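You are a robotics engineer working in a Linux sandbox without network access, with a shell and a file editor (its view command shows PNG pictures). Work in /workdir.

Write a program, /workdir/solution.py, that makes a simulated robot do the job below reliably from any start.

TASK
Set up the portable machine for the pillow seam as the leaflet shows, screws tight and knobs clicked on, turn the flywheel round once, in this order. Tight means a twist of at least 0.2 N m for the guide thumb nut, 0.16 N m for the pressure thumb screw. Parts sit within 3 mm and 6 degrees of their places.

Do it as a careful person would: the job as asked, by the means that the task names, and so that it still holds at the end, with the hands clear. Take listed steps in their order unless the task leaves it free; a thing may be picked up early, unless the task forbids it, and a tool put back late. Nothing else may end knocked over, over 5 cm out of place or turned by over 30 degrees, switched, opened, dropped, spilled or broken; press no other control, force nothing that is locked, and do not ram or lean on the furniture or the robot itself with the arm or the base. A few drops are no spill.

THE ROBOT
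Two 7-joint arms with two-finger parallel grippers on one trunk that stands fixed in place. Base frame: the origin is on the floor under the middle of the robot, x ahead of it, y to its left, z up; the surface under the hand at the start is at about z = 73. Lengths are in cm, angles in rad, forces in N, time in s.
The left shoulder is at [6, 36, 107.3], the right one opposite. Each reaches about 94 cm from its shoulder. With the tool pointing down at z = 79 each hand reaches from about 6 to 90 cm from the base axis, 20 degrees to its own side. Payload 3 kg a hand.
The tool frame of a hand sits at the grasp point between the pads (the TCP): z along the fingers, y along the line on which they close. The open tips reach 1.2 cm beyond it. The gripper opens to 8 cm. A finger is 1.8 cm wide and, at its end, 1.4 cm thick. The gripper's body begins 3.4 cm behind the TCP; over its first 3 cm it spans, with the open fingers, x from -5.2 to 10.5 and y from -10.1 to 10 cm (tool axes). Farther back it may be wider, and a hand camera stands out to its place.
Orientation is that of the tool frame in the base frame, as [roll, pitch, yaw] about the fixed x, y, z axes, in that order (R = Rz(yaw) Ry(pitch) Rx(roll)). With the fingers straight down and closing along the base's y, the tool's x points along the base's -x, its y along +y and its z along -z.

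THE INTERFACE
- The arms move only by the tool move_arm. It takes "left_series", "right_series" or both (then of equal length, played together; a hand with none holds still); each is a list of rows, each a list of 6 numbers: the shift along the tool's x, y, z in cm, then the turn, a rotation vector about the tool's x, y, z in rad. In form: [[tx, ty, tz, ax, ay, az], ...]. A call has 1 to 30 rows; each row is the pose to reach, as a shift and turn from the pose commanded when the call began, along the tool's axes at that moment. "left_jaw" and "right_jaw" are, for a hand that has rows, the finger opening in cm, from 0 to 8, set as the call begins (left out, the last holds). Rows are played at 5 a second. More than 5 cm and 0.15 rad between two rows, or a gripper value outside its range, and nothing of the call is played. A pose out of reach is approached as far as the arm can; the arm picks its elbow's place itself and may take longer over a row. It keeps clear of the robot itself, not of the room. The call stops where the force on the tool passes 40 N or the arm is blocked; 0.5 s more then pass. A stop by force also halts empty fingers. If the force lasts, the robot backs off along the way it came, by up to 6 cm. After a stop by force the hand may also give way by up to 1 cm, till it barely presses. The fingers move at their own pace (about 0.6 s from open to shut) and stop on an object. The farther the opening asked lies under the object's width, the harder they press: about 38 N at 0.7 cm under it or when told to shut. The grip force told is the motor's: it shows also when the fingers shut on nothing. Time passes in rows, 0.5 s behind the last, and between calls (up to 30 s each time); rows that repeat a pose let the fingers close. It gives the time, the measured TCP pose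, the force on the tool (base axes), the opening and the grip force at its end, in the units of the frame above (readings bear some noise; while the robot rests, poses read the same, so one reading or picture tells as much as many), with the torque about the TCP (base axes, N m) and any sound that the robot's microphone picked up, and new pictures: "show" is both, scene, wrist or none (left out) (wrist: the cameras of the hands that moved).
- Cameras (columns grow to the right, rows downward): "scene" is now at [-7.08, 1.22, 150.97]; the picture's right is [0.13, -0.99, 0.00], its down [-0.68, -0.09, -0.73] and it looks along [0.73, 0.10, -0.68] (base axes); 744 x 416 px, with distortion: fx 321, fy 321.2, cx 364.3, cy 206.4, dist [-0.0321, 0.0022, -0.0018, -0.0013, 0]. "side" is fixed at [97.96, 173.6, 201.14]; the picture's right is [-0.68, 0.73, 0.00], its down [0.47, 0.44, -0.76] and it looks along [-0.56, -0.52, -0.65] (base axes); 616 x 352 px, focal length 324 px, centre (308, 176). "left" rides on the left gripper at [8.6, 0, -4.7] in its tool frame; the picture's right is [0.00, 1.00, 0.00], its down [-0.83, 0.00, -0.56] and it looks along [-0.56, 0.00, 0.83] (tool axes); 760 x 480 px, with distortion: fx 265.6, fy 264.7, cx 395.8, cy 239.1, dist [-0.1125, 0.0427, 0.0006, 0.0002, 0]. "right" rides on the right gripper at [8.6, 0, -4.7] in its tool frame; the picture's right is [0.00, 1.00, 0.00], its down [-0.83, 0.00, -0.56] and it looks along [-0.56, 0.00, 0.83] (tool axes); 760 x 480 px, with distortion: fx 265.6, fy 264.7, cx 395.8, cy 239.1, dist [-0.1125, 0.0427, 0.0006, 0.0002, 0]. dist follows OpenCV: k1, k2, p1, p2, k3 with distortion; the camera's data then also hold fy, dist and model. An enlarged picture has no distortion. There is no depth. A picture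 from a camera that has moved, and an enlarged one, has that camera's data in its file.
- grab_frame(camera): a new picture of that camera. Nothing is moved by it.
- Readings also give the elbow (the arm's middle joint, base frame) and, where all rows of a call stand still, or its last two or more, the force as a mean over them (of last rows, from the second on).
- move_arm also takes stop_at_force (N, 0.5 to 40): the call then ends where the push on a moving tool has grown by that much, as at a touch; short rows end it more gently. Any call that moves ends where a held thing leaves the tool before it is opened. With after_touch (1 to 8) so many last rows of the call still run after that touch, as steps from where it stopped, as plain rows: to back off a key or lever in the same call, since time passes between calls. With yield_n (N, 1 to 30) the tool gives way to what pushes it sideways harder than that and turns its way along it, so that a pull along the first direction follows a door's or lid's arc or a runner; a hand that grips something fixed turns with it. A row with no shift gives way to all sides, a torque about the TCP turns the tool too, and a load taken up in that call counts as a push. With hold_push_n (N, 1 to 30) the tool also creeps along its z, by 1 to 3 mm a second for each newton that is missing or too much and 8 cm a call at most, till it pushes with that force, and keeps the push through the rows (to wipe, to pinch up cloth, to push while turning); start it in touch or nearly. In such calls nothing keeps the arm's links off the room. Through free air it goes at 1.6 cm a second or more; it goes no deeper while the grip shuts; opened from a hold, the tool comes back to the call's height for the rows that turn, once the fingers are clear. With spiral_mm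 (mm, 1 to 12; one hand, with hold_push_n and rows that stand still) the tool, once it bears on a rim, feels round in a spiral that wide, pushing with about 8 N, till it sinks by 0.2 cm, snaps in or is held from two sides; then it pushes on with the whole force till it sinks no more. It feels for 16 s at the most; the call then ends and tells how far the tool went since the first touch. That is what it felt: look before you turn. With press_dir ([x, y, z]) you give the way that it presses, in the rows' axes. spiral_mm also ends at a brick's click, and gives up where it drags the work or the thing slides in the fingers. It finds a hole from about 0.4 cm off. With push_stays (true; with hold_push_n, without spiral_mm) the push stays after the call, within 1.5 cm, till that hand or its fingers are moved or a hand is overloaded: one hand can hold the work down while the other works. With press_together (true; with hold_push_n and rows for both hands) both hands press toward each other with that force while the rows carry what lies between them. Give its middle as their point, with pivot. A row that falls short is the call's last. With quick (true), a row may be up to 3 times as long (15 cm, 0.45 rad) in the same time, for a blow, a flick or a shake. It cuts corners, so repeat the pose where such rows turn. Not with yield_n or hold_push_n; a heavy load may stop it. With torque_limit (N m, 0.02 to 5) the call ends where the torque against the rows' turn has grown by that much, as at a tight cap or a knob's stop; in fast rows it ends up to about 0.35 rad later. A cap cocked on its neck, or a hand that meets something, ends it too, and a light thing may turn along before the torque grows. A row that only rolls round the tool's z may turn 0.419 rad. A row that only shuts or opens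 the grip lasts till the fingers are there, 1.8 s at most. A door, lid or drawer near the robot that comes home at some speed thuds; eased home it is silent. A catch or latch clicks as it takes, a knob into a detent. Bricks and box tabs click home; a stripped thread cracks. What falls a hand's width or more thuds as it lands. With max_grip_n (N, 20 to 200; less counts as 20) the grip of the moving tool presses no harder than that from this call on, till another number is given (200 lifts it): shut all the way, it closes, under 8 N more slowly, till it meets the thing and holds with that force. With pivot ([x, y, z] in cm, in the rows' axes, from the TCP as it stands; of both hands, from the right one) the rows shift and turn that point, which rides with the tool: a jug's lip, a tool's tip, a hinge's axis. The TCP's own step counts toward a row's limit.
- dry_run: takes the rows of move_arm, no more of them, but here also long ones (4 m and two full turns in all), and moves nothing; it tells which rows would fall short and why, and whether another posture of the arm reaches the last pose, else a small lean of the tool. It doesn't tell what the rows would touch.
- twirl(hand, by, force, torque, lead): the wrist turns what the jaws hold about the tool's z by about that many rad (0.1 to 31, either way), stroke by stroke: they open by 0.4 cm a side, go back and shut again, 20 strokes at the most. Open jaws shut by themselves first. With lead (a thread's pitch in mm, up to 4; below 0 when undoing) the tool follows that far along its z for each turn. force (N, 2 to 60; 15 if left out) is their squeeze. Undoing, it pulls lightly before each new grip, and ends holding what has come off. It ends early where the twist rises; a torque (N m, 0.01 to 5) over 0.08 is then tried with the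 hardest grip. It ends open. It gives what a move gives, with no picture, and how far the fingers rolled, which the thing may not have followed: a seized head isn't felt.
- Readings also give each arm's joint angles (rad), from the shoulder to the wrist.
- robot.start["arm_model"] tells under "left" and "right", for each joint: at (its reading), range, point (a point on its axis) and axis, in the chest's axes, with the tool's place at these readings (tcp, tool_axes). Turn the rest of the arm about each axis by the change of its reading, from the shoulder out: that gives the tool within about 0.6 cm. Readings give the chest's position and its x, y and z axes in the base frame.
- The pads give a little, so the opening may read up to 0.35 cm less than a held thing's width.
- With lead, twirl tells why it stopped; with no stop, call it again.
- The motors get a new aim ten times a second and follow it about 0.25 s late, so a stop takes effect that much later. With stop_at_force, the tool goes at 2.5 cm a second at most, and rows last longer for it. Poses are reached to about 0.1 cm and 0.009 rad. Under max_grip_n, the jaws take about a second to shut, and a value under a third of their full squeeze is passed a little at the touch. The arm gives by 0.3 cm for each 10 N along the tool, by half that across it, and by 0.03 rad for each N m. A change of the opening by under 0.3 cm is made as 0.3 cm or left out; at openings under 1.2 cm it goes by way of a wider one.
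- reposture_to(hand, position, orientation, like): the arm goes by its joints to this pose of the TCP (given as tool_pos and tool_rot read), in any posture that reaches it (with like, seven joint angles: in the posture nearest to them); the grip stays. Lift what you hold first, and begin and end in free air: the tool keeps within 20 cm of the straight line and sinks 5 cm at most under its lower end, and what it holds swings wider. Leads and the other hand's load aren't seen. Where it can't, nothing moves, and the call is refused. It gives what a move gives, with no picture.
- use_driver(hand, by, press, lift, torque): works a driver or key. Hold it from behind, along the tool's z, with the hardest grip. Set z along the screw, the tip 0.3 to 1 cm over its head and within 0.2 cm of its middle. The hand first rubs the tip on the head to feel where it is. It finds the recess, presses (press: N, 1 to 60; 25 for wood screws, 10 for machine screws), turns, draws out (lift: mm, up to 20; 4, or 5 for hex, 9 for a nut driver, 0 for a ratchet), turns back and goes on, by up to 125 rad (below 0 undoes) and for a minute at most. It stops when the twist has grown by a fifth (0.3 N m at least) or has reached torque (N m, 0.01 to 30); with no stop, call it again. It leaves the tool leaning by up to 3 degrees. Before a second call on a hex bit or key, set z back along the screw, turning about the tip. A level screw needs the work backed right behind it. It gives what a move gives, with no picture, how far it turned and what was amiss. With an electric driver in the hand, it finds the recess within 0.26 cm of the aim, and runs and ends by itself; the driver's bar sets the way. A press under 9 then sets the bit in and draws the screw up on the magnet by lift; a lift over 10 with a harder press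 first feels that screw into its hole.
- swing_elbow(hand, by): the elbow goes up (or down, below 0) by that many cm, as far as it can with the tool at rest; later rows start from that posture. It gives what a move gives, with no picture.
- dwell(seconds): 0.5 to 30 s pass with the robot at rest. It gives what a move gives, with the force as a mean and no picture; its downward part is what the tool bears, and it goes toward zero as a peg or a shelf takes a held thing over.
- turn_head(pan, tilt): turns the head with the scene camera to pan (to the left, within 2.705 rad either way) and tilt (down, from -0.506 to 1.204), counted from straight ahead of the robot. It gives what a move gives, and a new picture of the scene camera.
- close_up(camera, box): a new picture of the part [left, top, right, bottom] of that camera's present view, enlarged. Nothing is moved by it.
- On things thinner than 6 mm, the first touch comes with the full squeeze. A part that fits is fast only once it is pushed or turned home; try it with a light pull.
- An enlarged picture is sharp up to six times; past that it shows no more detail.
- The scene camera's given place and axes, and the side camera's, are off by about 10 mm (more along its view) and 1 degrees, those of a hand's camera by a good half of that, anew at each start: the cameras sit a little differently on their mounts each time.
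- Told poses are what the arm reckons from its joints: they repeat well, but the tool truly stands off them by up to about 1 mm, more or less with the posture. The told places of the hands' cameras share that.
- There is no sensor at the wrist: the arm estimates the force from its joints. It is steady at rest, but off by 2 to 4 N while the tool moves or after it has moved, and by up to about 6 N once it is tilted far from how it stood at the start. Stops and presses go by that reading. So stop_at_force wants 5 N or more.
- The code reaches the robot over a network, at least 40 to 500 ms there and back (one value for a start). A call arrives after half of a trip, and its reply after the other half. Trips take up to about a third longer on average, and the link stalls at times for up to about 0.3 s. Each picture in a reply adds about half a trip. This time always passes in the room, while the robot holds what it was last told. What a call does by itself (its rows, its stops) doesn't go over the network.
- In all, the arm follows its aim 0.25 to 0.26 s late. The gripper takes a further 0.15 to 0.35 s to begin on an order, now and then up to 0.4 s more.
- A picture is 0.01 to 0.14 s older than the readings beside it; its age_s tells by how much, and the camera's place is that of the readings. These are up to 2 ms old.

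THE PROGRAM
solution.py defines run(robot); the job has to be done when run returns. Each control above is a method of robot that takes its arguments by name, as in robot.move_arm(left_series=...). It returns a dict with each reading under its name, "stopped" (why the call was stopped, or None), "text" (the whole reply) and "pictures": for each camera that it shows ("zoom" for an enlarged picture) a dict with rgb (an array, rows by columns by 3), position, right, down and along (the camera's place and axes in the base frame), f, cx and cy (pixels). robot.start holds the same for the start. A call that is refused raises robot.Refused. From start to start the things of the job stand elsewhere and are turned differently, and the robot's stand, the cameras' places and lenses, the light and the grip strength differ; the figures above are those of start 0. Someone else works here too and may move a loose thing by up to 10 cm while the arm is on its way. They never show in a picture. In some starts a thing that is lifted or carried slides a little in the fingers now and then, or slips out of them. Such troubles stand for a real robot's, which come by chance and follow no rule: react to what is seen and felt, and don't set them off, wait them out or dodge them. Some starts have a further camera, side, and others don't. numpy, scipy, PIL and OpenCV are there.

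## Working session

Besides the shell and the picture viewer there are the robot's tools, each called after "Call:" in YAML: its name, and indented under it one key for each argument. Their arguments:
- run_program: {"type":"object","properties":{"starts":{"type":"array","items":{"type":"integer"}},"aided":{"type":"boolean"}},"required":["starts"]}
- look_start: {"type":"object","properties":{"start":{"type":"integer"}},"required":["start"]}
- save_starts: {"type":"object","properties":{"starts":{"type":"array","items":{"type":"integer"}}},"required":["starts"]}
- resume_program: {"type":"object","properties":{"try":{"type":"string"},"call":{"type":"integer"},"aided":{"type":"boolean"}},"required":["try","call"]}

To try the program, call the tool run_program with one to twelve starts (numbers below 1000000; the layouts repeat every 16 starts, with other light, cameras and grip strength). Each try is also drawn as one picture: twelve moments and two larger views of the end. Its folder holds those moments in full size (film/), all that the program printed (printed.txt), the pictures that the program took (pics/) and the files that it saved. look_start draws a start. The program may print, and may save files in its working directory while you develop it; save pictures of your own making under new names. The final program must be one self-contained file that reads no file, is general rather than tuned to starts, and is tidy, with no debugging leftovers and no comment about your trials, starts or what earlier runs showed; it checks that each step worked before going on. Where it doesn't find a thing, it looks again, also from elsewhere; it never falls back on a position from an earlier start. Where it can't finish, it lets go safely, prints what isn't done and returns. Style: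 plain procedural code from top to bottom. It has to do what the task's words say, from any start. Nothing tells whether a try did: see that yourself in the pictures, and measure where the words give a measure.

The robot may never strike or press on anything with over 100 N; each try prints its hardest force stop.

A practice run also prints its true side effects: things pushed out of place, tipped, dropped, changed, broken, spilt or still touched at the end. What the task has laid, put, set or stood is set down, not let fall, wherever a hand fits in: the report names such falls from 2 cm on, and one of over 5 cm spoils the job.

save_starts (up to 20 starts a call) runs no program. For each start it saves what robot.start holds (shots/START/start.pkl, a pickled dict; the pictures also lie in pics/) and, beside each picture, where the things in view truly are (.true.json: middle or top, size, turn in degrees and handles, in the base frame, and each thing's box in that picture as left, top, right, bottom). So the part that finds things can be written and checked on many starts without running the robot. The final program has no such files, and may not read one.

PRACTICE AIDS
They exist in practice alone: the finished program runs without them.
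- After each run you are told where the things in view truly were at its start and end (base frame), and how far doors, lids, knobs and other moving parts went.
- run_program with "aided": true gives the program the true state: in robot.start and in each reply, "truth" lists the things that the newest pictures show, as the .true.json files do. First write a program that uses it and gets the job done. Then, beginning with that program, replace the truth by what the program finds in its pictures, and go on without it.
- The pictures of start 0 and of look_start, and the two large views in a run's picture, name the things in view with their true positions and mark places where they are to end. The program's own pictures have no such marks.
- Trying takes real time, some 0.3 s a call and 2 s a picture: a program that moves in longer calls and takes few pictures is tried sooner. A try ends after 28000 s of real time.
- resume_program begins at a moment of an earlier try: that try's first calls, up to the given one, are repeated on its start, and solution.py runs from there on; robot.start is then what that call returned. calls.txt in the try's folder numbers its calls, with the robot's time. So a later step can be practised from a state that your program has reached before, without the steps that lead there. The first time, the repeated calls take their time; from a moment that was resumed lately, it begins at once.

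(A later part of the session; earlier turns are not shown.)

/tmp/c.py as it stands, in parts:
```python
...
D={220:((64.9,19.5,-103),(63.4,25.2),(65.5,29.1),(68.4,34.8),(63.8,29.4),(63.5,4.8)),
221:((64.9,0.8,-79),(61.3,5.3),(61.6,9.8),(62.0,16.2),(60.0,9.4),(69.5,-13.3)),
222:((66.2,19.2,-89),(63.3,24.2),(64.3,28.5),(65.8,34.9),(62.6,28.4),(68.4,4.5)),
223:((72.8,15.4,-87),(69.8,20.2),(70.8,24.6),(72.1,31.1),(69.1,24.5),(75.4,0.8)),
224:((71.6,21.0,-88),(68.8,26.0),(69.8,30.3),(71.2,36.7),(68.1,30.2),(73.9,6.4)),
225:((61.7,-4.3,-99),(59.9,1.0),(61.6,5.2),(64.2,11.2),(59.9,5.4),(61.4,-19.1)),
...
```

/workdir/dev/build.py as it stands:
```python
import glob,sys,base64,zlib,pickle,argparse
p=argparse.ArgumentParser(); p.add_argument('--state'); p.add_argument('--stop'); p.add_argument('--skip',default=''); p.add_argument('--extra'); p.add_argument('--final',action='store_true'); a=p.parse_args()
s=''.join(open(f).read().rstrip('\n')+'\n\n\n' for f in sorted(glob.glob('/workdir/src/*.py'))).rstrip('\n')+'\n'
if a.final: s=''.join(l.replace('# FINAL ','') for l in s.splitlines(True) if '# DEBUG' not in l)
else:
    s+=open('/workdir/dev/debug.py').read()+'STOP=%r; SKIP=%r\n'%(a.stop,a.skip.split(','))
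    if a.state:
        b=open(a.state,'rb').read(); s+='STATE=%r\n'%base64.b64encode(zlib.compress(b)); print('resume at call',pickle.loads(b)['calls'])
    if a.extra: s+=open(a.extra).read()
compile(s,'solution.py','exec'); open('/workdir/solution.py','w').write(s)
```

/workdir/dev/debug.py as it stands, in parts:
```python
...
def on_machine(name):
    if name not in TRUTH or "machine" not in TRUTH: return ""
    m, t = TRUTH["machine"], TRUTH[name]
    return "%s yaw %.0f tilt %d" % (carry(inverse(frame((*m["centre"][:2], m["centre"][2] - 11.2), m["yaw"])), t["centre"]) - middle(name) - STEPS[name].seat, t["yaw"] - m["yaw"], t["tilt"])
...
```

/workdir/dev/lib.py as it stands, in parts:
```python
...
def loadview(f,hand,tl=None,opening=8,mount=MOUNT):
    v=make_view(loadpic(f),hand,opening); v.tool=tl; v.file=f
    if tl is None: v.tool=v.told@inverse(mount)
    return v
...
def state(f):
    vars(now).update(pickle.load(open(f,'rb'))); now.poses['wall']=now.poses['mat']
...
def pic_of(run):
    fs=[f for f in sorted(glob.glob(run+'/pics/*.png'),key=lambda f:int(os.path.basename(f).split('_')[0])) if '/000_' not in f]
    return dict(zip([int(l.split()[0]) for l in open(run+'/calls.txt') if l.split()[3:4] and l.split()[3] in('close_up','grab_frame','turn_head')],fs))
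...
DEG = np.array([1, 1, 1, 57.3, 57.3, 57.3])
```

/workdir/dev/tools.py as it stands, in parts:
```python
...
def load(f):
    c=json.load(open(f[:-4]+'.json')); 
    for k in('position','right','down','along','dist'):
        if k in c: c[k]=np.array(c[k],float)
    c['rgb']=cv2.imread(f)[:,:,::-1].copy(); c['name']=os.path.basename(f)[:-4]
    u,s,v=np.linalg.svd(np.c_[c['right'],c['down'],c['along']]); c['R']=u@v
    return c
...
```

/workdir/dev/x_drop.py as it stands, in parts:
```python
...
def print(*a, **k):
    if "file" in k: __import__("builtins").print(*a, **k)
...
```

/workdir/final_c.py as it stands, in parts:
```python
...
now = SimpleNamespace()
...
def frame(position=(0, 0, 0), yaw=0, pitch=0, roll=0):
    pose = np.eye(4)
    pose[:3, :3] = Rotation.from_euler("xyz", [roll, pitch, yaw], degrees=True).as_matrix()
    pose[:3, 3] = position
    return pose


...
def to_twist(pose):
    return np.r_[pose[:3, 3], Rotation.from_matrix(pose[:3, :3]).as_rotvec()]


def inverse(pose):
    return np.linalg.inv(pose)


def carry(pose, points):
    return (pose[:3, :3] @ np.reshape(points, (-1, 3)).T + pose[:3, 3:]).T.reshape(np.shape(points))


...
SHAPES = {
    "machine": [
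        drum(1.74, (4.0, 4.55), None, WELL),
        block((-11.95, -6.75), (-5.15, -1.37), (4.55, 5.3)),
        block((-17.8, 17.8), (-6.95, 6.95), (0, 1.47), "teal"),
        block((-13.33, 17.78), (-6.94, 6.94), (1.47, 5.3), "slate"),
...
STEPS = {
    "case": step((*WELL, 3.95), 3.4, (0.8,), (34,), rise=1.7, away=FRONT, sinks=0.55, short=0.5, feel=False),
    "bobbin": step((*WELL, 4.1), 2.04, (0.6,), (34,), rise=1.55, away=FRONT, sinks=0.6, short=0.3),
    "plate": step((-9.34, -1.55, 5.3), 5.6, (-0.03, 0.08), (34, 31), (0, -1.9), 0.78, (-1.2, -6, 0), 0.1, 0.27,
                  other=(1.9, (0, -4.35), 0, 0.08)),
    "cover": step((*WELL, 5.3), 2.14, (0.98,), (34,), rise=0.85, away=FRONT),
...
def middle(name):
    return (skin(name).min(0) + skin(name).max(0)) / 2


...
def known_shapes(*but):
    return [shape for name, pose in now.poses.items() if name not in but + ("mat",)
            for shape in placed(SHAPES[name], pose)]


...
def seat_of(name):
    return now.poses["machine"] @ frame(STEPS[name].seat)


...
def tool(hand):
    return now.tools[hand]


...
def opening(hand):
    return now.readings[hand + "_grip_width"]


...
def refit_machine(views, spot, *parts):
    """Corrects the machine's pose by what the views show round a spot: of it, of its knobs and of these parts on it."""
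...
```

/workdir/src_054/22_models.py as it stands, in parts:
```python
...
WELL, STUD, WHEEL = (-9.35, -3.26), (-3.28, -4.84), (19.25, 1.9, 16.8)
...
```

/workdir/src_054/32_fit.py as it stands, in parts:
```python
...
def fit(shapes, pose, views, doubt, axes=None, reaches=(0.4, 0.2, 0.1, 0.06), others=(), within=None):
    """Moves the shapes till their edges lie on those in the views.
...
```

```bash
cd /workdir && cat >> /tmp/c.py <<'EOF'
print('middle',middle('guide'),'STUD',STUD)
for s,(m,*ps) in D.items():
    M=frame((m[0],m[1],0),m[2]); print(s,(carry(inverse(M),(*ps[0],0))-middle('guide')-STEPS['guide'].seat)[:2], (carry(inverse(M),(*ps[1],0))-middle('plate')-STEPS['plate'].seat)[:2])
EOF
python3 /tmp/c.py | tail -13; cat src/22_models.py; for d in runs/050_* runs/04[4578]_*; do [ -f $d/log.txt ] && echo $d $(grep -h "SEATED guide" $d/log.txt | tail -1 | sed 's/.*true//') "|" $(grep -h FINAL $d/log.txt | sed 's/.*; guide/guide/; s/; nut.*//'); done; cat start0/pics/000_scene.json | head -30; python3 - <<'EOF'
import json,glob
for f in glob.glob('/workdir/shots/0/pics/*.true.json')[:1]:
    d=json.load(open(f)); print(d.keys())
    for t in d['things']:
        if 'guide' in t['name'] or 'machine' in t['name']: print(t)
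EOF
```

```text
middle [0.   0.   0.61] STUD (-3.28, -4.84)
220 [-0.366 -0.104] [-0.149 -0.025]
221 [-0.254 -0.035] [-0.124  0.028]
222 [-0.2   -0.172] [ 0.008 -0.187]
223 [-0.1   -0.105] [0.048 0.034]
224 [-0.245  0.016] [-0.017  0.076]
225 [-0.103  0.033] [-0.027 -0.035]
226 [-0.148 -0.087] [-0.024 -0.124]
227 [-0.248 -0.084] [-0.021 -0.024]
228 [-0.39  -0.123] [-0.155  0.049]
229 [-0.155 -0.118] [ 0.009 -0.003]
230 [-0.201 -0.002] [ 0.054 -0.029]
231 [-0.141  0.082] [0.016 0.097]
def knob_shapes(colour):
    return [drum(1.6, (0.12, 1.6), colour, bevel=0.22), drum(1.51, (0, 0.12), colour),
            drum(1.09, (1.6, 1.6)), drum(0.93, (1.6, 1.6)), drum(0.38, (0, 0.9))]


def tray_shapes(x, y):
    rims = [block((-x, x), (y - 0.5, y), (0, 1.3), "beige"), block((x - 0.5, x), (-y, y), (0, 1.3), "beige")]
    return [block((0.5 - x, x - 0.5), (0.5 - y, y - 0.5), (0, TRAY_FLOOR), "beige"), *rims, *placed(rims, frame(yaw=180))]


# The machine's frame has x toward the flywheel and y away from its front; every origin is the middle of the foot.
WELL, STUD, WHEEL = (-9.35, -3.26), (-3.28, -4.84), (19.25, 1.9, 16.8)
PRESSURE, TENSION, WIDTH, STUB, WINDER = [(x, 1.9) for x in (-9.9, -4.1, 1.9, 8.3, 14.7)]
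TRAYS, TRAY_FLOOR, LEAFLET_LEAN, PIN_LEAN, WALL = ("wide tray", "narrow tray"), 0.7, 30, 99, -80.5
SHAPES = {
    "machine": [
        drum(1.74, (4.0, 4.55), None, WELL),
        block((-11.95, -6.75), (-5.15, -1.37), (4.55, 5.3)),
        block((-17.8, 17.8), (-6.95, 6.95), (0, 1.47), "teal"),
        block((-13.33, 17.78), (-6.94, 6.94), (1.47, 5.3), "slate"),
        block((-11.3, 16.75), (-1.19, 4.94), (15.4, 20.5), "white", 0.3),
        block((-12.37, -6.67), (-1.19, 4.94), (11.4, 19.5), "white", 0.3),
        block((10.93, 17.8), (-1.19, 4.94), (4.0, 19.5), "white", 0.3),
        *placed([drum(1.25, (-2.8, 2.8), "white")], frame((-11.12, 1.9, 19.25), roll=90)),
        *placed([drum(1.25, (-2.8, 2.8), "white")], frame((16.55, 1.9, 19.25), roll=90)),
        *placed([drum(3.14, (-1.3, 1.15), "teal", bevel=0.46)], frame(WHEEL, pitch=90)),
        *placed([drum(1.9, (1.2, 2.05), "teal", bevel=0.24)], frame((14.55, 0, 12.6), roll=90)),
        block((-10.06, -8.65), (0.43, 3.53), (6.9, 7.0), "steel"),
        drum(0.25, (7.0, 11.3), "steel", (-9.38, 2.85)),
        drum(0.25, (5.3, 5.77), "steel", (-7.44, -0.05), 0.1),
        drum(0.25, (5.3, 5.77), "steel", (-11.24, -6.24), 0.1),
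        drum(0.25, (5.3, 6.1), "steel", (-5.27, -4.84), 0.1),
        drum(0.29, (5.3, 7.9), "steel", STUD, 0.1),
        drum(0.34, (1.47, 3.15), "steel", (-15.6, -4.0), 0.1),
        drum(0.34, (1.47, 3.15), "steel", (-15.6, 4.0), 0.1),
        drum(0.39, (20.5, 21.65), "steel", PRESSURE, 0.1),
        *[drum(0.34, (20.5, 21.35), "steel", at, 0.12) for at in (TENSION, WIDTH, STUB)],
        drum(0.26, (20.8, 22.4), "steel", WINDER, 0.09),
        drum(0.84, (20.5, 20.8), "steel", WINDER),
        drum(0.43, (20.5, 21.8), "slate", (16.38, 2.87), 0.03)],
    "mat": [block((-21.0, 21.0), (-26.0, 26.0), (0, 0), "mat")],
    "wall": [block((-120, 90), (-150, WALL), (0, 150), "white")],    # in the mat's frame
    "basket": [block((-10.7, 10.7), (-9.8, 9.8), (0, 5.9), "brown")],
    "leaflet": placed([block((0, 0.2), (-24, 24), (0, 38.0), "white")], frame(pitch=LEAFLET_LEAN)),
    "wide tray": tray_shapes(15.3, 9.85),
    "narrow tray": tray_shapes(15.3, 8.25),
    "case": [drum(1.7, (0, 1.35), "black"), drum(1.1, (0.2, 1.1)), drum(1.25, (1.1, 1.35))],
    "bobbin": [drum(1.02, (1.05, 1.15), "white"), drum(0.96, (0.08, 1.05), "orange"), drum(1.02, (0, 0.08), "white"),
               drum(0.31, (0, 1.15))],
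    "plate": [block((-2.8, 2.8), (-5.3, 5.3), (0, 0.5), "steel"), block((-1.7, 1.7), (-3.4, 0.0), (0, 0.5)),
              drum(0.32, (0, 0.5), None, (1.9, 1.5)), drum(0.32, (0, 0.5), None, (-1.9, -4.7))],
    "cover": [block((-1.95, 1.95), (-1.95, 1.95), (0.5, 0.68), "sky"), block((-1.6, 1.6), (-1.6, 1.6), (0, 0.5), "sky"),
              block((-1.07, 1.07), (-0.28, 0.28), (0.68, 1.58), "sky")],
    "guide": [block((-1.28, 3.17), (-3.57, -0.85), (0, 1.0), "olive"),
              block((-1.28, -0.37), (-0.85, 3.57), (0, 1.0), "olive"),
              block((-3.17, -1.28), (1.65, 3.57), (0.55, 1.22), "olive"),
              drum(0.33, (0, 1.0), None, (-0.42, -2.2)), drum(0.37, (0, 1.0), None, (1.58, -2.2))],
    "nut": [drum(1.28, (0.3, 1.4), "steel", bevel=0.04), drum(0.75, (0, 0.3), "steel"), drum(0.33, (0, 1.4)), drum(0.75, (0, 0))],
    "extension": [block((-2.13, 2.13), (-6.97, 6.97), (0, 3.78), "slate"),
                  drum(0.42, (0, 1.7), None, (0, -4.0)), drum(0.42, (0, 1.7), None, (0, 4.0))],
    "width knob": knob_shapes("red"),
    "tension knob": knob_shapes("teal"),
    "screw": [drum(1.31, (0.15, 1.7), "steel", bevel=0.22), drum(1.18, (0, 0.15), "steel"), drum(0.43, (0, 1.3))],
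    "spare bobbin": [drum(1.02, (1.08, 1.15), "blue"), drum(0.42, (0.07, 1.08), "blue"), drum(1.02, (0, 0.07), "blue"),
                     drum(0.31, (0, 1.15))],
    "pin": [drum(1.17, (0, 1.15), "white", bevel=0.14), drum(0.3, (1.15, 6.95), "white", bevel=0.12), drum(0.39, (0, 0.9))],
    "felt": [drum(1.59, (0, 0.38), "green"), drum(0.37, (0, 0.38))],
    "spool": [drum(1.3, (4.14, 4.38), "cream"), drum(1.22, (0.25, 4.14), "orange"), drum(1.3, (0, 0.25), "cream"),
              drum(0.36, (0, 4.38))],
    "cap": [drum(1.46, (0, 1.3), "yellow", bevel=0.15), drum(0.36, (0, 1.0))],
}

# Log ratios of red and blue to green and log brightness, against the table's wood; then how much each may vary.
COLOURS = {
    "mat": (-0.47, 0.10, -0.62, 0.14, 0.07, 0.45), "beige": (-0.05, 0.06, -0.12, 0.03, 0.04, 0.45),
    "green": (-0.55, -0.14, -0.55, 0.2, 0.12, 0.55), "cream": (-0.10, 0.13, 0.3, 0.04, 0.05, 0.4),
    "orange": (0.55, -0.38, -0.7, 0.3, 0.25, 0.7), "blue": (-0.45, 0.58, -0.25, 0.25, 0.19, 0.7),
    "teal": (-0.42, 0.28, -0.5, 0.17, 0.09, 0.7), "red": (0.68, 0.16, -0.57, 0.35, 0.14, 0.7),
    "yellow": (0.05, -0.7, -0.15, 0.13, 0.38, 0.6), "black": (-0.12, 0.24, -1.05, 0.08, 0.1, 0.65),
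    "slate": (-0.155, 0.29, -0.35, 0.06, 0.07, 0.7), "white": (-0.12, 0.21, 0.25, 0.06, 0.09, 0.65),
    "steel": (-0.12, 0.22, 0.0, 0.07, 0.11, 0.85), "sky": (-0.23, 0.30, 0.22, 0.08, 0.08, 0.45),
    "olive": (-0.103, 0.09, -0.35, 0.03, 0.07, 0.8), "brown": (0.09, -0.14, -0.55, 0.07, 0.1, 0.5),
    "fabric": (0.25, 0.15, -0.3, 0.3, 0.2, 0.7),
}


runs/050_start190 [-0.15 -0.06 -0.11] yaw 1 tilt 0 | guide [-0.15 -0.06 -0.11] yaw 1 tilt 0
runs/050_start196 | guide [-22.56 -2.39 -4.61] yaw 22 tilt 0
runs/050_start197 [-0.05 -0.06 -0.11] yaw 0 tilt 0 | guide [-0.2 -0.1 -0.11] yaw 1 tilt 0
runs/050_start198 [-0.06 -0.05 -0.11] yaw 0 tilt 0 | guide [-0.14 -0.19 -0.11] yaw 2 tilt 0
runs/050_start199 [-0.15 -0.06 -0.11] yaw 0 tilt 0 | guide [-0.2 -0.07 -0.11] yaw 0 tilt 0
runs/050_start200 |
runs/050_start201 [-0.15 -0.06 -0.11] yaw 0 tilt 0 | guide [-0.14 0.01 -0.11] yaw 0 tilt 0
runs/050_start202 [-0.16 -0.07 -0.11] yaw 0 tilt 0 | guide [-0.37 -0.02 -0.11] yaw 4 tilt 0
runs/050_start203 [-0.09 -0.04 -0.11] yaw 0 tilt 0 | guide [-0.19 -0.03 -0.11] yaw 0 tilt 0
runs/050_start204 [-0.14 -0.03 -0.11] yaw 0 tilt 0 | guide [-0.09 -0.07 -0.11] yaw -1 tilt 0
runs/050_start205 [-0.14 -0.03 -0.11] yaw 0 tilt 0 | guide [-0.1 -0. -0.11] yaw 1 tilt 0
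runs/050_start206 [-0.1 -0.07 -0.11] yaw -1 tilt 0 | guide [ 0. -0.01 -0.11] yaw 0 tilt 0
runs/044_start164 [-0.04 0.01 -0.11] yaw 0 tilt 0 | guide [-0.3 -0.08 -0.11] yaw 3 tilt 0
runs/044_start165 [-0.09 -0.04 -0.11] yaw 0 tilt 0 | guide [-0.09 -0.04 -0.11] yaw -1 tilt 0
runs/044_start166 |
runs/044_start167 [-0.05 -0.06 -0.11] yaw 1 tilt 0 | guide [-0. -0.15 -0.11] yaw 1 tilt 0
runs/044_start168 [-0.1 0.03 -0.11] yaw -1 tilt 0 | guide [-0.05 0.04 -0.11] yaw 0 tilt 0
runs/044_start169 [-0.14 -0.03 -0.11] yaw 0 tilt 0 | guide [-0.18 0.06 -0.11] yaw 0 tilt 0
runs/044_start170 [-0.04 -0.15 -0.11] yaw 0 tilt 0 | guide [-0.07 -0.16 -0.11] yaw 2 tilt 0
runs/044_start171 [-0.21 -0.12 -0.11] yaw 0 tilt 0 | guide [-0.16 -0.05 -0.11] yaw 0 tilt 0
runs/044_start172 [-0.05 -0.06 -0.11] yaw 1 tilt 0 | guide [-0.25 -0.08 -0.11] yaw 3 tilt 0
runs/044_start173 [-0.06 -0.05 -0.11] yaw 0 tilt 0 | guide [-0.22 -0.09 -0.11] yaw 4 tilt 0
runs/045_start172 |
runs/048_start148 [-0.04 -0.15 -0.11] yaw 1 tilt 0 |
runs/048_start154 [-0.07 0.05 -0.11] yaw 0 tilt 0 |
runs/048_start167 [-0.15 -0.06 -0.11] yaw 0 tilt 0 |
runs/048_start172 [-0.15 -0.06 -0.11] yaw 0 tilt 0 |
runs/048_start175 [-0.2 -0.07 -0.11] yaw 1 tilt 0 |
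runs/048_start177 [-0.06 -0.12 -0.11] yaw 0 tilt 0 |
{"position": [-7.08, 1.22, 150.97], "right": [0.1302, -0.9915, 0.0], "down": [-0.6751, -0.0887, -0.7324], "along": [0.7262, 0.0954, -0.6809], "f": 321.0, "cx": 364.3, "cy": 206.4, "fy": 321.2, "dist": [-0.0321, 0.0022, -0.0018, -0.0013, 0], "model": "radial", "age_s": 0.123}dict_keys(['time_s', 'things'])
{'name': 'portable machine', 'centre': [62.8, 28.0, 84.2], 'size': [35.8, 14.0, 22.4], 'yaw': 1.0, 'tilt': 0, 'foot_top_z': [73.0, 95.4], 'box': [111, 165, 194, 229]}
{'name': 'half-inch edge guide', 'centre': [72.6, 44.0, 74.3], 'size': [6.3, 7.2, 1.2], 'yaw': -90.0, 'tilt': 0, 'foot_top_z': [73.7, 74.9], 'box': [149, 221, 164, 236]}
{'name': 'guide thumb nut', 'centre': [46.4, 42.5, 74.0], 'size': [2.6, 2.6, 1.4], 'yaw': 92.0, 'tilt': 27, 'foot_top_z': [72.7, 75.3]}
```

View /workdir/runs/054_start228/film.png

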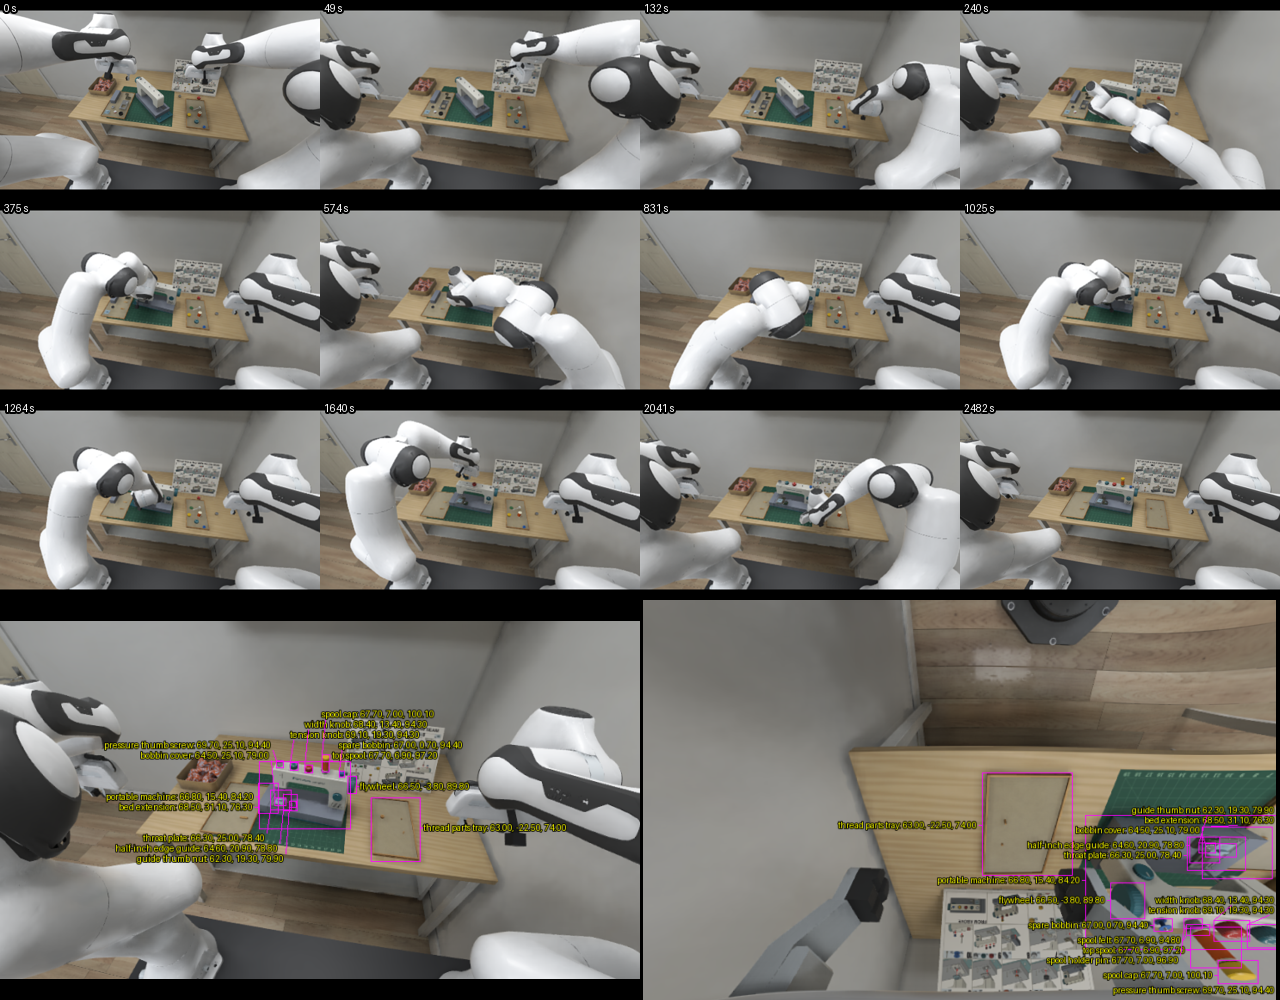

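```bash
cd /workdir && ls start0 start0/pics; cat runs/050_start202/log.txt | sed -n '/===== guide/,/===== extension/p' | cut -c1-170 | head -100
```

```text
start0:
pics

start0/pics:
000_left.json
000_left.png
000_right.json
000_right.png
000_scene.json
000_scene.png
000_side.json
000_side.png
[280 469s] ===== guide
[281 473s] plan guide l(80,18) y-68 t30 m5.6 l(45,4) y-55 t30 m7.1 False
[285 488s] seen 0.70 [ 0.02  0.12 -0.01] ERR [ 0.14 -0.02  0.02] tilt 0/0
[287 492s] seen 0.69 [ 0.02  0.   -0.02] ERR [ 0.16 -0.02 -0.  ] tilt 0/0
[289 497s] seen 0.84 [-0.    0.01  0.01] ERR [ 0.16 -0.01  0.01] tilt 0/0
[291 503s] gripped 2.74 2.72
[293 505s] in hand 0.81 0.73 [-0.02 -0.03 -0.04] ERR [0.06 0.11 0.08] tilt 0/0
[293 505s] route None
[296 531s] posture [ 1.32  0.54 -0.51  2.31  2.2   0.32 -2.17] [ 1.49  0.6  -0.68  2.33  2.17  0.41 -2.06]
[297 531s] in hand 0.85 0.73 [ 0.    0.   -0.11] ERR [ 0.05  0.14 -0.  ] tilt 0/0
[299 536s] lowered [-0.06 -0.14 -0.01] [1.4, 2.3, 1.5] ERR [ 0.04 -0.04  0.05] tilt 0/0
[300 538s] plan guide r(45,4) y35 t22 m7.4 r(60,7) y-10 t22 m4.2 True
[306 552s] seen 0.68 [-0.14 -0.13 -0.04] ERR [-0.04 -0.03  0.02] tilt 0/0
[308 557s] seen 0.69 [-0.01 -0.01  0.03] ERR [-0.05 -0.04  0.05] tilt 0/0
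[310 561s] seen 0.78 [-0.01 -0.    0.01] ERR [-0.06 -0.05  0.06] tilt 0/0
[315 571s] gripped 4.33 4.45
[317 573s] in hand 0.81 0.58 [0.02 0.05 0.1 ] ERR [-0.08  0.03  0.08] tilt 0/0
[317 573s] route (array([ 5.53, 17.66]), 9)
[319 578s] posture [ 1.63  0.7  -0.91  1.96  0.41  0.55  0.74] [ 1.19  0.49 -0.45  1.98 -0.23  0.51  1.17]
[321 579s] in hand 0.65 0.45 [-0.    0.    0.06] ERR [-0.06  0.02  0.03] tilt 0/1
[321 579s] machine 0.74 [ 0.02 -0.02 -0.02  0.    0.   -0.44] ERR [-0.18  0.07 -0.08] yaw -0.2
[323 582s] in hand 0.67 0.70 [-0.    0.   -0.05] ERR [-0.06 -0.04  0.01] tilt 0/0
[323 582s] machine 0.71 [ 0.01 -0.02  0.02  0.    0.    0.03] ERR [-0.21  0.07 -0.06] yaw -0.1
[325 587s] in hand 0.70 0.73 [-0.    0.    0.01] ERR [-0.09  0.03  0.05] tilt 0/0
[325 587s] machine 0.68 [-0.    0.01  0.   -0.    0.   -0.03] ERR [-0.2   0.07 -0.05] yaw -0.2
[328 594s] lowered [-0.01  0.05 -0.09] [-0.2, -0.1, 3.6] ERR [-0.07 -0.05  0.02] tilt 0/0
[333 601s] machine 0.69 [ 0.01 -0.    0.01 -0.   -0.    0.37] ERR [-0.2   0.06 -0.05] yaw 0.2
[333 601s] SEATED guide 0.64 [-0.09  0.05 -0.03  0.11  0.28 -0.15] true [-0.16 -0.07 -0.11] yaw 0 tilt 0
[333 601s] ===== nut
[334 604s] plan nut l(53,39) y-60 t28 m7.0 l(60,6) y5 t28 m6.1 True
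[338 616s] seen 0.69 [-0.03  0.11  0.02] ERR [0.04 0.12 0.04] tilt 0/0
[340 621s] seen 0.74 [ 0.01 -0.02 -0.03] ERR [0.05 0.1  0.01] tilt 0/0
[342 624s] seen 0.76 [ 0.01 -0.01 -0.01] ERR [ 0.06  0.08 -0.  ] tilt 0/0
[347 632s] gripped 2.51 2.56
[349 634s] in hand 0.78 0.57 [-0.03 -0.05  0.22] ERR [ 0.07  0.18 -0.  ] tilt 0/1
[349 634s] route (array([ 6.27, 17.82]), 16)
[351 641s] posture [ 1.83  0.67 -1.14  2.34  0.84  0.27  0.18] [ 1.55  0.4  -0.96  2.4  -0.06  0.14  0.84]
[353 642s] in hand 0.79 0.57 [0.   0.01 0.41] ERR [-0.08  0.05  0.03] tilt 0/1
[353 642s] machine 0.80 [ 0.01  0.01 -0.02  0.   -0.   -0.04] ERR [-0.19  0.04 -0.07] yaw 0.1
[355 644s] in hand 0.70 0.61 [0.   0.01 0.28] ERR [-0.09  0.01 -0.04] tilt 1/1
[355 644s] machine 0.75 [ 0.01 -0.   -0.    0.    0.    0.  ] ERR [-0.2   0.03 -0.07] yaw 0.1
[357 649s] in hand 0.78 0.67 [-0.01 -0.01 -0.32] ERR [-0.07  0.04  0.01] tilt 0/1
[357 649s] machine 0.76 [ 0.    0.01 -0.    0.    0.   -0.01] ERR [-0.18  0.03 -0.08] yaw 0.1
[362 658s] stopped row 11 (left hand): the force on the tool changed [1.2, 0.7, -1.6] short by [-0.01 -0.   -0.25]
[362 658s] lowered [ 0.03 -0.04  0.1 ] [1.2, 0.7, -1.6] ERR [-0.04 -0.05  0.02] tilt 0/0
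[363 661s] pressed 6 [ 0.04 -0.04  0.09] [-1.0, 1.7, 5.0]  [] [-0.01 -0.11  0.  ] yaw 76 tilt 0
[366 665s] machine 0.61 [-0.06 -0.15  0.06 -0.   -0.    0.14] ERR [-0.32  0.11 -0.01] yaw 0.3
[370 675s] stroke -0.01 [1.4, 1.7, -0.3] [-0.03 -0.01  0.  ] yaw -5 tilt 0 34.7 [64.1, 2.0, 84.2] -100.0 True
[374 685s] stroke 0.00 [1.2, 2.8, -1.8] [-0.1  -0.05  0.  ] yaw -66 tilt 0 35.3 [64.1, 2.1, 84.2] -99.0 True
[378 695s] stroke 0.08 [-0.4, 1.5, -1.1] [-0.1  -0.05 -0.1 ] yaw 236 tilt 0 34.9 [64.0, 2.1, 84.2] -99.0 True
[382 705s] stroke -0.02 [0.8, 1.8, -2.5] [ 0.   -0.03 -0.1 ] yaw 174 tilt 0 35.5 [64.0, 2.2, 84.2] -99.0 True
[386 715s] stroke -0.01 [-0.2, 1.2, -1.1] [ 0.   -0.03 -0.1 ] yaw 115 tilt 0 34.8 [64.0, 2.2, 84.2] -99.0 True
[387 715s] machine 0.62 [-0.23 -0.3  -0.    0.   -0.    0.49] ERR [-0.3   0.26 -0.02] yaw -0.2
[391 725s] stroke -0.04 [1.0, 0.8, -1.5] [ 0.   -0.03 -0.1 ] yaw 54 tilt 0 35.2 [63.9, 2.3, 84.2] -99.0 True
[395 735s] stroke 0.01 [0.6, 1.8, -1.9] [ 0.   -0.03 -0.1 ] yaw 2 tilt 0 35.1 [63.9, 2.5, 84.2] -99.0 True
[399 745s] stroke -0.02 [1.8, 3.6, -1.9] [ 0.02 -0.13 -0.1 ] yaw -59 tilt 0 35.0 [63.9, 2.6, 84.2] -99.0 True
[403 754s] stroke 0.01 [1.2, 2.6, -1.2] [ 0.02 -0.13 -0.2 ] yaw 242 tilt 0 35.1 [63.9, 2.6, 84.2] -99.0 True
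[407 764s] stroke -0.01 [0.7, 1.9, -1.1] [ 0.02 -0.13 -0.2 ] yaw 183 tilt 0 35.1 [63.9, 2.6, 84.2] -99.0 True
[408 764s] machine 0.69 [-0.28 -0.23 -0.01  0.   -0.    0.39] ERR [-0.39  0.18 -0.02] yaw 0.2
[412 775s] stroke -0.04 [1.0, 0.8, -1.7] [ 0.02 -0.13 -0.2 ] yaw 122 tilt 0 34.8 [63.9, 2.6, 84.2] -99.0 True
[416 784s] stroke 0.01 [-0.3, 1.5, -1.3] [ 0.03 -0.06 -0.2 ] yaw 83 tilt 0 35.0 [63.7, 2.8, 84.2] -98.0 True
[420 794s] stroke 0.01 [0.5, 2.1, -1.5] [-0.08  0.03 -0.2 ] yaw 27 tilt 0 35.4 [63.6, 2.9, 84.2] -98.0 True
[424 804s] stroke 0.00 [1.1, 2.0, -1.3] [-0.08  0.03 -0.2 ] yaw -34 tilt 0 34.5 [63.6, 2.9, 84.2] -98.0 True
[428 814s] stroke 0.00 [0.5, 2.6, -1.0] [-0.07 -0.07 -0.3 ] yaw 264 tilt 0 34.6 [63.7, 2.9, 84.2] -98.0 True
[429 814s] machine 0.59 [-0.25 -0.23 -0.03  0.   -0.    0.24] ERR [-0.3   0.24 -0.05] yaw -0.6
[433 825s] stroke 0.00 [0.9, 2.6, 0.1] [-0.07 -0.07 -0.3 ] yaw 204 tilt 0 34.7 [63.7, 2.9, 84.2] -98.0 True
[437 835s] stroke -0.04 [1.6, 1.7, -1.4] [ 0.03 -0.06 -0.3 ] yaw 144 tilt 0 35.0 [63.7, 3.0, 84.2] -98.0 True
[441 845s] stroke -0.03 [1.9, 1.2, -1.1] [-0.07 -0.07 -0.3 ] yaw 86 tilt 0 34.4 [63.6, 3.1, 84.2] -98.0 True
[445 854s] stroke 0.03 [0.7, 0.8, -1.4] [ 0.03 -0.06 -0.3 ] yaw 25 tilt 0 34.9 [63.6, 3.2, 84.2] -98.0 True
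[449 864s] stroke -0.01 [0.4, 0.5, -0.2] [ 0.03 -0.06 -0.3 ] yaw -35 tilt 0 34.5 [63.6, 3.2, 84.2] -98.0 True
[450 864s] machine 0.55 [-0.2  -0.1  -0.    0.   -0.    0.12] ERR [-0.27  0.15 -0.06] yaw -0.5
[454 874s] stroke -0.03 [1.1, 1.4, -0.4] [ 0.03 -0.06 -0.4 ] yaw 264 tilt 0 35.2 [63.6, 3.2, 84.2] -98.0 True
[458 884s] stroke 0.02 [1.3, 1.8, 0.0] [ 0.03 -0.06 -0.4 ] yaw 219 tilt 0 35.7 [63.5, 3.4, 84.2] -98.0 True
[462 894s] stroke -0.03 [0.3, 1.5, -1.7] [-0.07 -0.07 -0.4 ] yaw 159 tilt 0 34.3 [63.4, 3.4, 84.2] -98.0 True
[466 904s] stroke 0.02 [1.4, 2.8, -1.6] [-0.07 -0.07 -0.4 ] yaw 101 tilt 0 35.1 [63.4, 3.4, 84.2] -98.0 True
[470 914s] stroke 0.00 [1.2, 2.2, -1.4] [ 0.03 -0.06 -0.4 ] yaw 45 tilt 0 34.9 [63.4, 3.4, 84.2] -98.0 True
[471 914s] machine 0.63 [-0.21 -0.13 -0.03  0.   -0.    0.3 ] ERR [-0.17  0.18 -0.09] yaw -0.2
[475 923s] stroke 0.01 [0.5, 2.4, -1.1] [ 0.03 -0.06 -0.4 ] yaw -8 tilt 0 35.7 [63.4, 3.4, 84.2] -98.0 True
[479 933s] stroke 0.01 [-0.3, 2.1, -1.6] [-0.04 -0.1  -0.4 ] yaw -68 tilt 0 34.7 [63.4, 3.5, 84.2] -97.0 True
[483 943s] stroke 0.02 [-0.5, 2.7, 0.4] [-0.04 -0.1  -0.5 ] yaw 259 tilt 0 34.6 [63.3, 3.6, 84.2] -97.0 True
[487 953s] stroke 0.03 [0.6, 2.2, -1.9] [-0.05 -0.   -0.5 ] yaw 203 tilt 0 34.8 [63.2, 3.7, 84.2] -97.0 True
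[491 963s] stroke -0.03 [0.3, 1.3, -0.8] [-0.04 -0.1  -0.5 ] yaw 143 tilt 0 34.5 [63.3, 3.7, 84.2] -97.0 True
[492 963s] machine 0.62 [-0.23 -0.25  0.01  0.   -0.    0.27] ERR [-0.22  0.22 -0.08] yaw -0.9
[496 973s] stroke -0.02 [1.2, 1.9, -1.0] [-0.04 -0.1  -0.5 ] yaw 84 tilt 0 35.1 [63.3, 3.7, 84.2] -97.0 True
[500 983s] stroke -0.01 [1.1, 2.6, -1.4] [-0.05 -0.   -0.5 ] yaw 23 tilt 0 35.2 [63.2, 3.8, 84.2] -97.0 True
[504 993s] stroke -0.02 [0.9, 1.8, -1.1] [ 0.04  0.01 -0.5 ] yaw -20 tilt 0 35.1 [63.1, 4.0, 84.2] -97.0 True
[508 1003s] stroke -0.11 [0.6, 1.8, -1.2] [ 0.04  0.01 -0.5 ] yaw -76 tilt 0 35.1 [63.1, 4.0, 84.2] -97.0 True
[512 1013s] stroke -0.01 [1.2, 1.8, -1.3] [ 0.04  0.01 -0.6 ] yaw 230 tilt 0 35.0 [63.1, 4.0, 84.2] -97.0 True
[513 1013s] machine 0.63 [-0.21 -0.11 -0.01  0.   -0.    0.33] ERR [-0.1   0.14 -0.1 ] yaw -0.6
[517 1023s] stroke -0.04 [2.2, 1.2, -1.8] [ 0.06 -0.09 -0.6 ] yaw 174 tilt 0 35.1 [63.1, 4.0, 84.2] -97.0 True
[521 1034s] stroke -0.01 [1.2, 3.1, -1.6] [ 0.04  0.01 -0.6 ] yaw 114 tilt 0 34.9 [63.0, 4.1, 84.2] -97.0 True
[522 1034s] machine 0.70 [-0.06 -0.1  -0.   -0.   -0.    0.08] ERR [-0.09  0.11 -0.1 ] yaw -0.5
[526 1044s] stroke 0.01 [1.8, 2.0, 0.1] [-0.04 -0.1  -0.6 ] yaw 89 tilt 0 35.0 [63.0, 4.2, 84.2] -97.0 True
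[527 1044s] machine 0.60 [-0.06 -0.07  0.02  0.   -0.   -0.06] ERR [-0.15  0.08 -0.08] yaw -0.6
[531 1055s] stroke 0.30 [0.8, 3.0, -1.0] [-0.04 -0.1  -0.6 ] yaw 64 tilt 0 34.8 [62.9, 4.3, 84.2] -97.0 True
[532 1055s] machine 0.63 [-0.19 -0.09 -0.    0.    0.   -0.11] ERR [-0.12  0.17 -0.08] yaw -0.7
[536 1066s] stroke 0.29 [1.5, 2.9, -1.6] [-0.04 -0.1  -0.6 ] yaw 63 tilt 0 35.1 [62.9, 4.4, 84.2] -97.0 True
[537 1066s] machine 0.64 [-0.06 -0.05 -0.01  0.    0.   -0.05] ERR [-0.17  0.14 -0.09] yaw -0.7
[541 1078s] stroke 0.16 [1.6, 1.8, -1.4] [ 0.06 -0.09 -0.6 ] yaw 62 tilt 0 35.6 [62.9, 4.5, 84.2] -97.0 True
[542 1078s] machine 0.61 [-0.08 -0.    0.02  0.   -0.    0.04] ERR [-0.16  0.11 -0.07] yaw -0.7
```

```bash
cd /workdir && grep -n "def state" -A10 dev/lib.py; cat src/32_fit.py; cat > /tmp/g.py <<'EOF'
exec(open('dev/lib.py').read())
import re
log=lambda *a:None; keep=lambda *a:None; err=lambda *a:''; DEG=np.array([1,1,1,57.3,57.3,57.3])
run='runs/'+sys.argv[1]
state(run+'/state_nut.pkl'); M=pic_of(run)
part=[p for p in open(run+'/log.txt').read().split('===== ') if p.startswith('nut\n')][0]
hand={'l':'left','r':'right'}[re.findall(r'plan nut (.)',part)[-1]]
calls=[int(m) for m in re.findall(r'\[(\d+) \d+s\] machine',part)]
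out=[]
for c in calls:
    v=loadview(M[c],hand,None,3.3,now.first[hand].mount); v.load=[]
    try: refit_machine([v],STEPS['nut'].seat,'plate')
    except Setback: continue
    home=seat_of('guide')
    p,s=max((fit(SHAPES['guide'],home@frame((0.58,-2.2,0),a)@frame((-0.58,2.2,0)),[v],(0.15,0.15,0.02,0.01,0.01,4),None,(0.2,0.12,0.06),known_shapes('guide')) for a in (-3,0,3)),key=lambda e:e[1])
    t=to_twist(inverse(home)@p)*DEG; out.append('%d:%.1f(%.2f)'%(c,t[5],s))
print(sys.argv[1],hand,*out)
EOF
for r in 050_start202 044_start164 044_start172 044_start173 050_start204 050_start199; do timeout 500 python3 /tmp/g.py $r & done; wait
```

```text
143:def state(f):
144-    vars(now).update(pickle.load(open(f,'rb'))); now.poses['wall']=now.poses['mat']
145-def log(*a): print(*a)
146-def err(*a): return ''
147-def keep(*a): pass
148-def pic_of(run):
149-    fs=[f for f in sorted(glob.glob(run+'/pics/*.png'),key=lambda f:int(os.path.basename(f).split('_')[0])) if '/000_' not in f]
150-    return dict(zip([int(l.split()[0]) for l in open(run+'/calls.txt') if l.split()[3:4] and l.split()[3] in('close_up','grab_frame','turn_head')],fs))
151-def seat_views(run,step):
152-    """(views while lining up, hand, state) of the first go at a step"""
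153-    L=open(run+'/log.txt').read().split('===== ')
# ---------------------------------------------------------------- fitting shapes to pictures

def outline(view, edges, pose):
    """Points of the edges as this view sees them, with their directions."""
    points, along, radius = carry(pose, edges[:, :3]), edges[:, 3:6] @ pose[:3, :3].T, edges[:, 6:7]
    aside = np.cross(along, camera_of(view)[:3, 3] - points)
    near = np.minimum(abs(radius) / (length(aside)[:, None] + 1e-9), 1)
    aside = unit(aside)
    return points + radius * np.sqrt(1 - near ** 2) * aside + abs(radius) * near * np.cross(aside, along), along


def edge_offsets(view, points, along, reach):
    """For each point: the way across its edge, how far that way the picture's edge lies, and how clear it is."""
    across = unit(np.cross(along, points - camera_of(view)[:3, 3]))
    pixel = np.median(length(points - camera_of(view)[:3, 3])) / view.lens[0, 0]
    reach = max(reach, 2.5 * pixel)
    steps = np.arange(-np.ceil(reach / pixel) - 3, np.ceil(reach / pixel) + 3.1, 0.5) * pixel
    strip = (points[:, None, None] + across[:, None, None] * steps[:, None, None]
             + along[:, None, None] * pixel * np.arange(-3, 3.1, 1.5)[:, None])
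    profile = sample(view.image, project(view, strip)).astype(np.float32).mean(2)
    slope = length(cv2.GaussianBlur(profile[:, 4:] - profile[:, :-4], (7, 1), 1.3))
    before, peak, after, steps = slope[:, :-2], slope[:, 1:-1], slope[:, 2:], steps[3:-3]
    clearness = peak ** 2 / (peak ** 2 + 9 ** 2) * ((peak >= before) & (peak > after))
    best = np.arange(len(points)), np.argmax(clearness * peak ** 0.25 * np.exp(-(steps / reach) ** 2), 1)
    finer = (before[best] - after[best]) / np.minimum(before[best] - 2 * peak[best] + after[best], -1e-6)
    return across, steps[best[1]] + np.clip(finer, -1, 1) * pixel / 4, clearness[best], pixel


def fit(shapes, pose, views, doubt, axes=None, reaches=(0.4, 0.2, 0.1, 0.06), others=(), within=None):
    """Moves the shapes till their edges lie on those in the views.

    doubt says how far pose may be off (three shifts, three turns) in the frame axes. within keeps to the edges
    that near to its origin. Returns the pose and the share of the edges in sight that were found.
    """
    edges, axes = edges_of(shapes), pose if axes is None else axes
    if within:
        edges = edges[length(carry(pose, edges[:, :3]) - axes[:3, 3]) < within]
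    stiffness, twist, share = 1 / np.r_[doubt[:3], np.radians(doubt[3:])] ** 2, np.zeros(6), 0
    for reach in reaches:
        seen = None
        for _ in range(3):
            trial = axes @ from_twist(twist) @ inverse(axes) @ pose
            outlines = [outline(view, edges, trial) for view in views]
            seen = seen or [in_sight(view, points + edges[:, 7:] * unit(points - camera_of(view)[:3, 3]),
                                     placed(shapes, trial) + list(others))
                            for view, (points, _) in zip(views, outlines)]
            rows = []
            for view, (points, along), keep in zip(views, outlines, seen):
                if keep.any():
                    across, offset, clearness, pixel = edge_offsets(view, points[keep], along[keep], reach)
                    across, lever = across @ axes[:3, :3], carry(inverse(axes), points[keep]) - twist[:3]
                    broadside = length(np.cross(along[keep], unit(points[keep] - camera_of(view)[:3, 3])))
                    rows.append(np.c_[across, np.cross(lever, across), offset, clearness, broadside, np.full(keep.sum(), pixel)])
            if not rows:
                return pose, 0
            rows = np.vstack(rows)
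            effect, (offset, clearness, broadside, pixel), change = rows[:, :6], rows[:, 6:].T, np.zeros(6)
            for slack in reach * np.array([1, 0.5, 0.3, 0.25]):
                weight = clearness * broadside ** 2 / (slack ** 2 + (offset - effect @ change) ** 2) / 8
                change = np.linalg.solve(effect.T @ (effect * weight[:, None]) + np.diag(stiffness),
                                         effect.T @ (weight * offset) - stiffness * twist)
            twist += change
            share = np.sum(clearness * (abs(offset) < np.maximum(reach / 2, 1.5 * pixel))) / max(len(rows), 30)
    return axes @ from_twist(twist) @ inverse(axes) @ pose, share


050_start202 left 353:-0.4(0.77) 355:-0.9(0.64) 357:-0.9(0.56) 366:-0.0(0.63) 387:1.3(0.57) 408:3.7(0.45) 429:5.0(0.33) 450:5.6(0.31) 471:6.7(0.31) 492:3.4(0.38) 522:5.0(0.34) 537:-2.0(0.30) 542:-2.2(0.31) 547:-3.0(0.36) 552:-2.1(0.35) 557:3.9(0.31) 566:4.9(0.23)
050_start204 right 475:2.7(0.69) 477:2.1(0.64) 479:1.3(0.59) 488:1.3(0.72) 509:1.4(0.73) 530:1.6(0.73) 551:2.0(0.70) 572:2.6(0.73) 593:2.2(0.68) 614:3.8(0.52) 635:2.8(0.69) 746:-1.5(0.23) 755:5.7(0.18) 825:-1.4(0.29) 830:-2.9(0.25) 835:-1.4(0.22)
050_start199 left 306:0.8(0.73) 308:-0.4(0.66) 310:-0.6(0.61) 319:0.2(0.64) 340:0.3(0.64) 361:0.3(0.58) 382:-0.7(0.48) 403:-0.5(0.48) 424:2.4(0.31) 445:2.1(0.33) 466:0.7(0.42) 475:-3.6(0.37) 480:3.4(0.35) 485:4.7(0.34) 490:0.5(0.57) 495:0.4(0.51) 500:0.4(0.56) 505:0.4(0.53) 510:0.5(0.56) 515:-2.7(0.39) 520:0.5(0.65) 525:1.7(0.54) 530:0.3(0.65) 535:0.5(0.64) 540:0.4(0.62) 545:0.7(0.64) 550:1.7(0.55) 555:0.5(0.61) 564:-1.0(0.60)Traceback (most recent call last):
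  File "/tmp/g.py", line 11, in <module>
    v=loadview(M[c],hand,None,3.3,now.first[hand].mount); v.load=[]
               ~^^^
KeyError: 295
Traceback (most recent call last):
  File "/tmp/g.py", line 11, in <module>
    v=loadview(M[c],hand,None,3.3,now.first[hand].mount); v.load=[]
               ~^^^
KeyError: 391
Traceback (most recent call last):
  File "/tmp/g.py", line 11, in <module>
    v=loadview(M[c],hand,None,3.3,now.first[hand].mount); v.load=[]
               ~^^^
KeyError: 324
```

```bash
cd /workdir && cat > dev/x_guide.py <<'EOF'

_call2 = call
def call(control, **arguments):
    reply = _call2(control, **arguments)
    if now.subject == "nut" and "guide" in TRUTH and "machine" in TRUTH:
        h = "left" if "left_series" in arguments else "right" if "right_series" in arguments else None
        if h:
            m = TRUTH["machine"]; M = frame((*m["centre"][:2], m["centre"][2] - 11.2), m["yaw"])
            with open("guide.txt", "a") as f:
                print(now.calls, arguments.get(h + "_jaw"), len(arguments[h + "_series"]), "guide", on_machine("guide"), "| M", m["centre"][:2], m["yaw"], m["tilt"], "| tcp", carry(inverse(M), tool(h)[:3, 3]) - STEPS["nut"].seat, reply[h + "_ft_force"], opening(h), file=f)
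    return reply
EOF
python3 dev/build.py --state runs/050_start202/state_nut.pkl --stop extension --extra dev/x_guide.py
```

```text
resume at call 333
```

Call:
resume_program:
  try: "050_start202"
  call: 333
  aided: true

```text
start 202: the program ran to its end; ended at 1124 s after 233 calls; force stops 0; side effects: none; picture: runs/055_start202/film.png
truly, at the start (base frame, cm): portable machine middle [59.0, 1.4, 84.2], turned -8.0 degrees; bobbin case middle [46.8, 28.0, 74.4], turned -90.0 degrees; wound bobbin middle [50.1, 34.5, 74.3], turned -108.0 degrees; throat plate middle [56.3, 28.5, 74.7], turned -90.0 degrees; bobbin cover middle [46.8, 39.7, 74.5], turned -90.0 degrees; half-inch edge guide middle [81.6, 20.0, 73.6], turned -67.0 degrees; bed extension middle [64.2, 39.0, 75.6], turned -90.0 degrees; spool felt middle [63.3, -29.2, 74.7], turned -91.0 degrees; top spool middle [53.1, -38.6, 75.9], turned 126.0 degrees; spare bobbin middle [48.2, -37.0, 74.3], turned -91.0 degrees; guide thumb nut middle [52.5, 38.5, 74.4], turned -90.0 degrees; pressure thumb screw middle [76.6, -37.9, 73.8], turned 163.0 degrees; tension knob middle [47.9, -21.6, 73.8], turned -9.0 degrees; width knob middle [74.3, -20.3, 73.8], turned -58.0 degrees; spool holder pin middle [62.3, -38.6, 74.5], turned -82.0 degrees; spool cap middle [48.6, -16.0, 73.6], turned 37.0 degrees
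truly, at the end (base frame, cm): portable machine middle [63.0, 4.3, 84.2], turned -97.0 degrees; bobbin case middle [60.8, 14.1, 77.5], turned -144.0 degrees; wound bobbin middle [60.7, 14.2, 77.6], turned 154.0 degrees; throat plate middle [62.5, 13.9, 78.4], turned -97.0 degrees; bobbin cover middle [60.8, 14.2, 79.0], turned -97.0 degrees; half-inch edge guide middle [60.8, 9.8, 78.8], turned -93.0 degrees; bed extension middle [64.2, 39.0, 75.6], turned -90.0 degrees; spool felt middle [63.3, -29.2, 74.7], turned -91.0 degrees; top spool middle [53.1, -38.6, 75.9], turned 126.0 degrees; spare bobbin middle [48.2, -37.0, 74.3], turned -91.0 degrees; guide thumb nut middle [58.5, 8.2, 79.9], turned -38.0 degrees; pressure thumb screw middle [76.6, -37.9, 73.8], turned 163.0 degrees; tension knob middle [47.9, -21.6, 73.8], turned -9.0 degrees; width knob middle [74.3, -20.3, 73.8], turned -58.0 degrees; spool holder pin middle [62.3, -38.6, 74.5], turned -82.0 degrees; spool cap middle [48.6, -16.0, 73.6], turned 37.0 degrees
```

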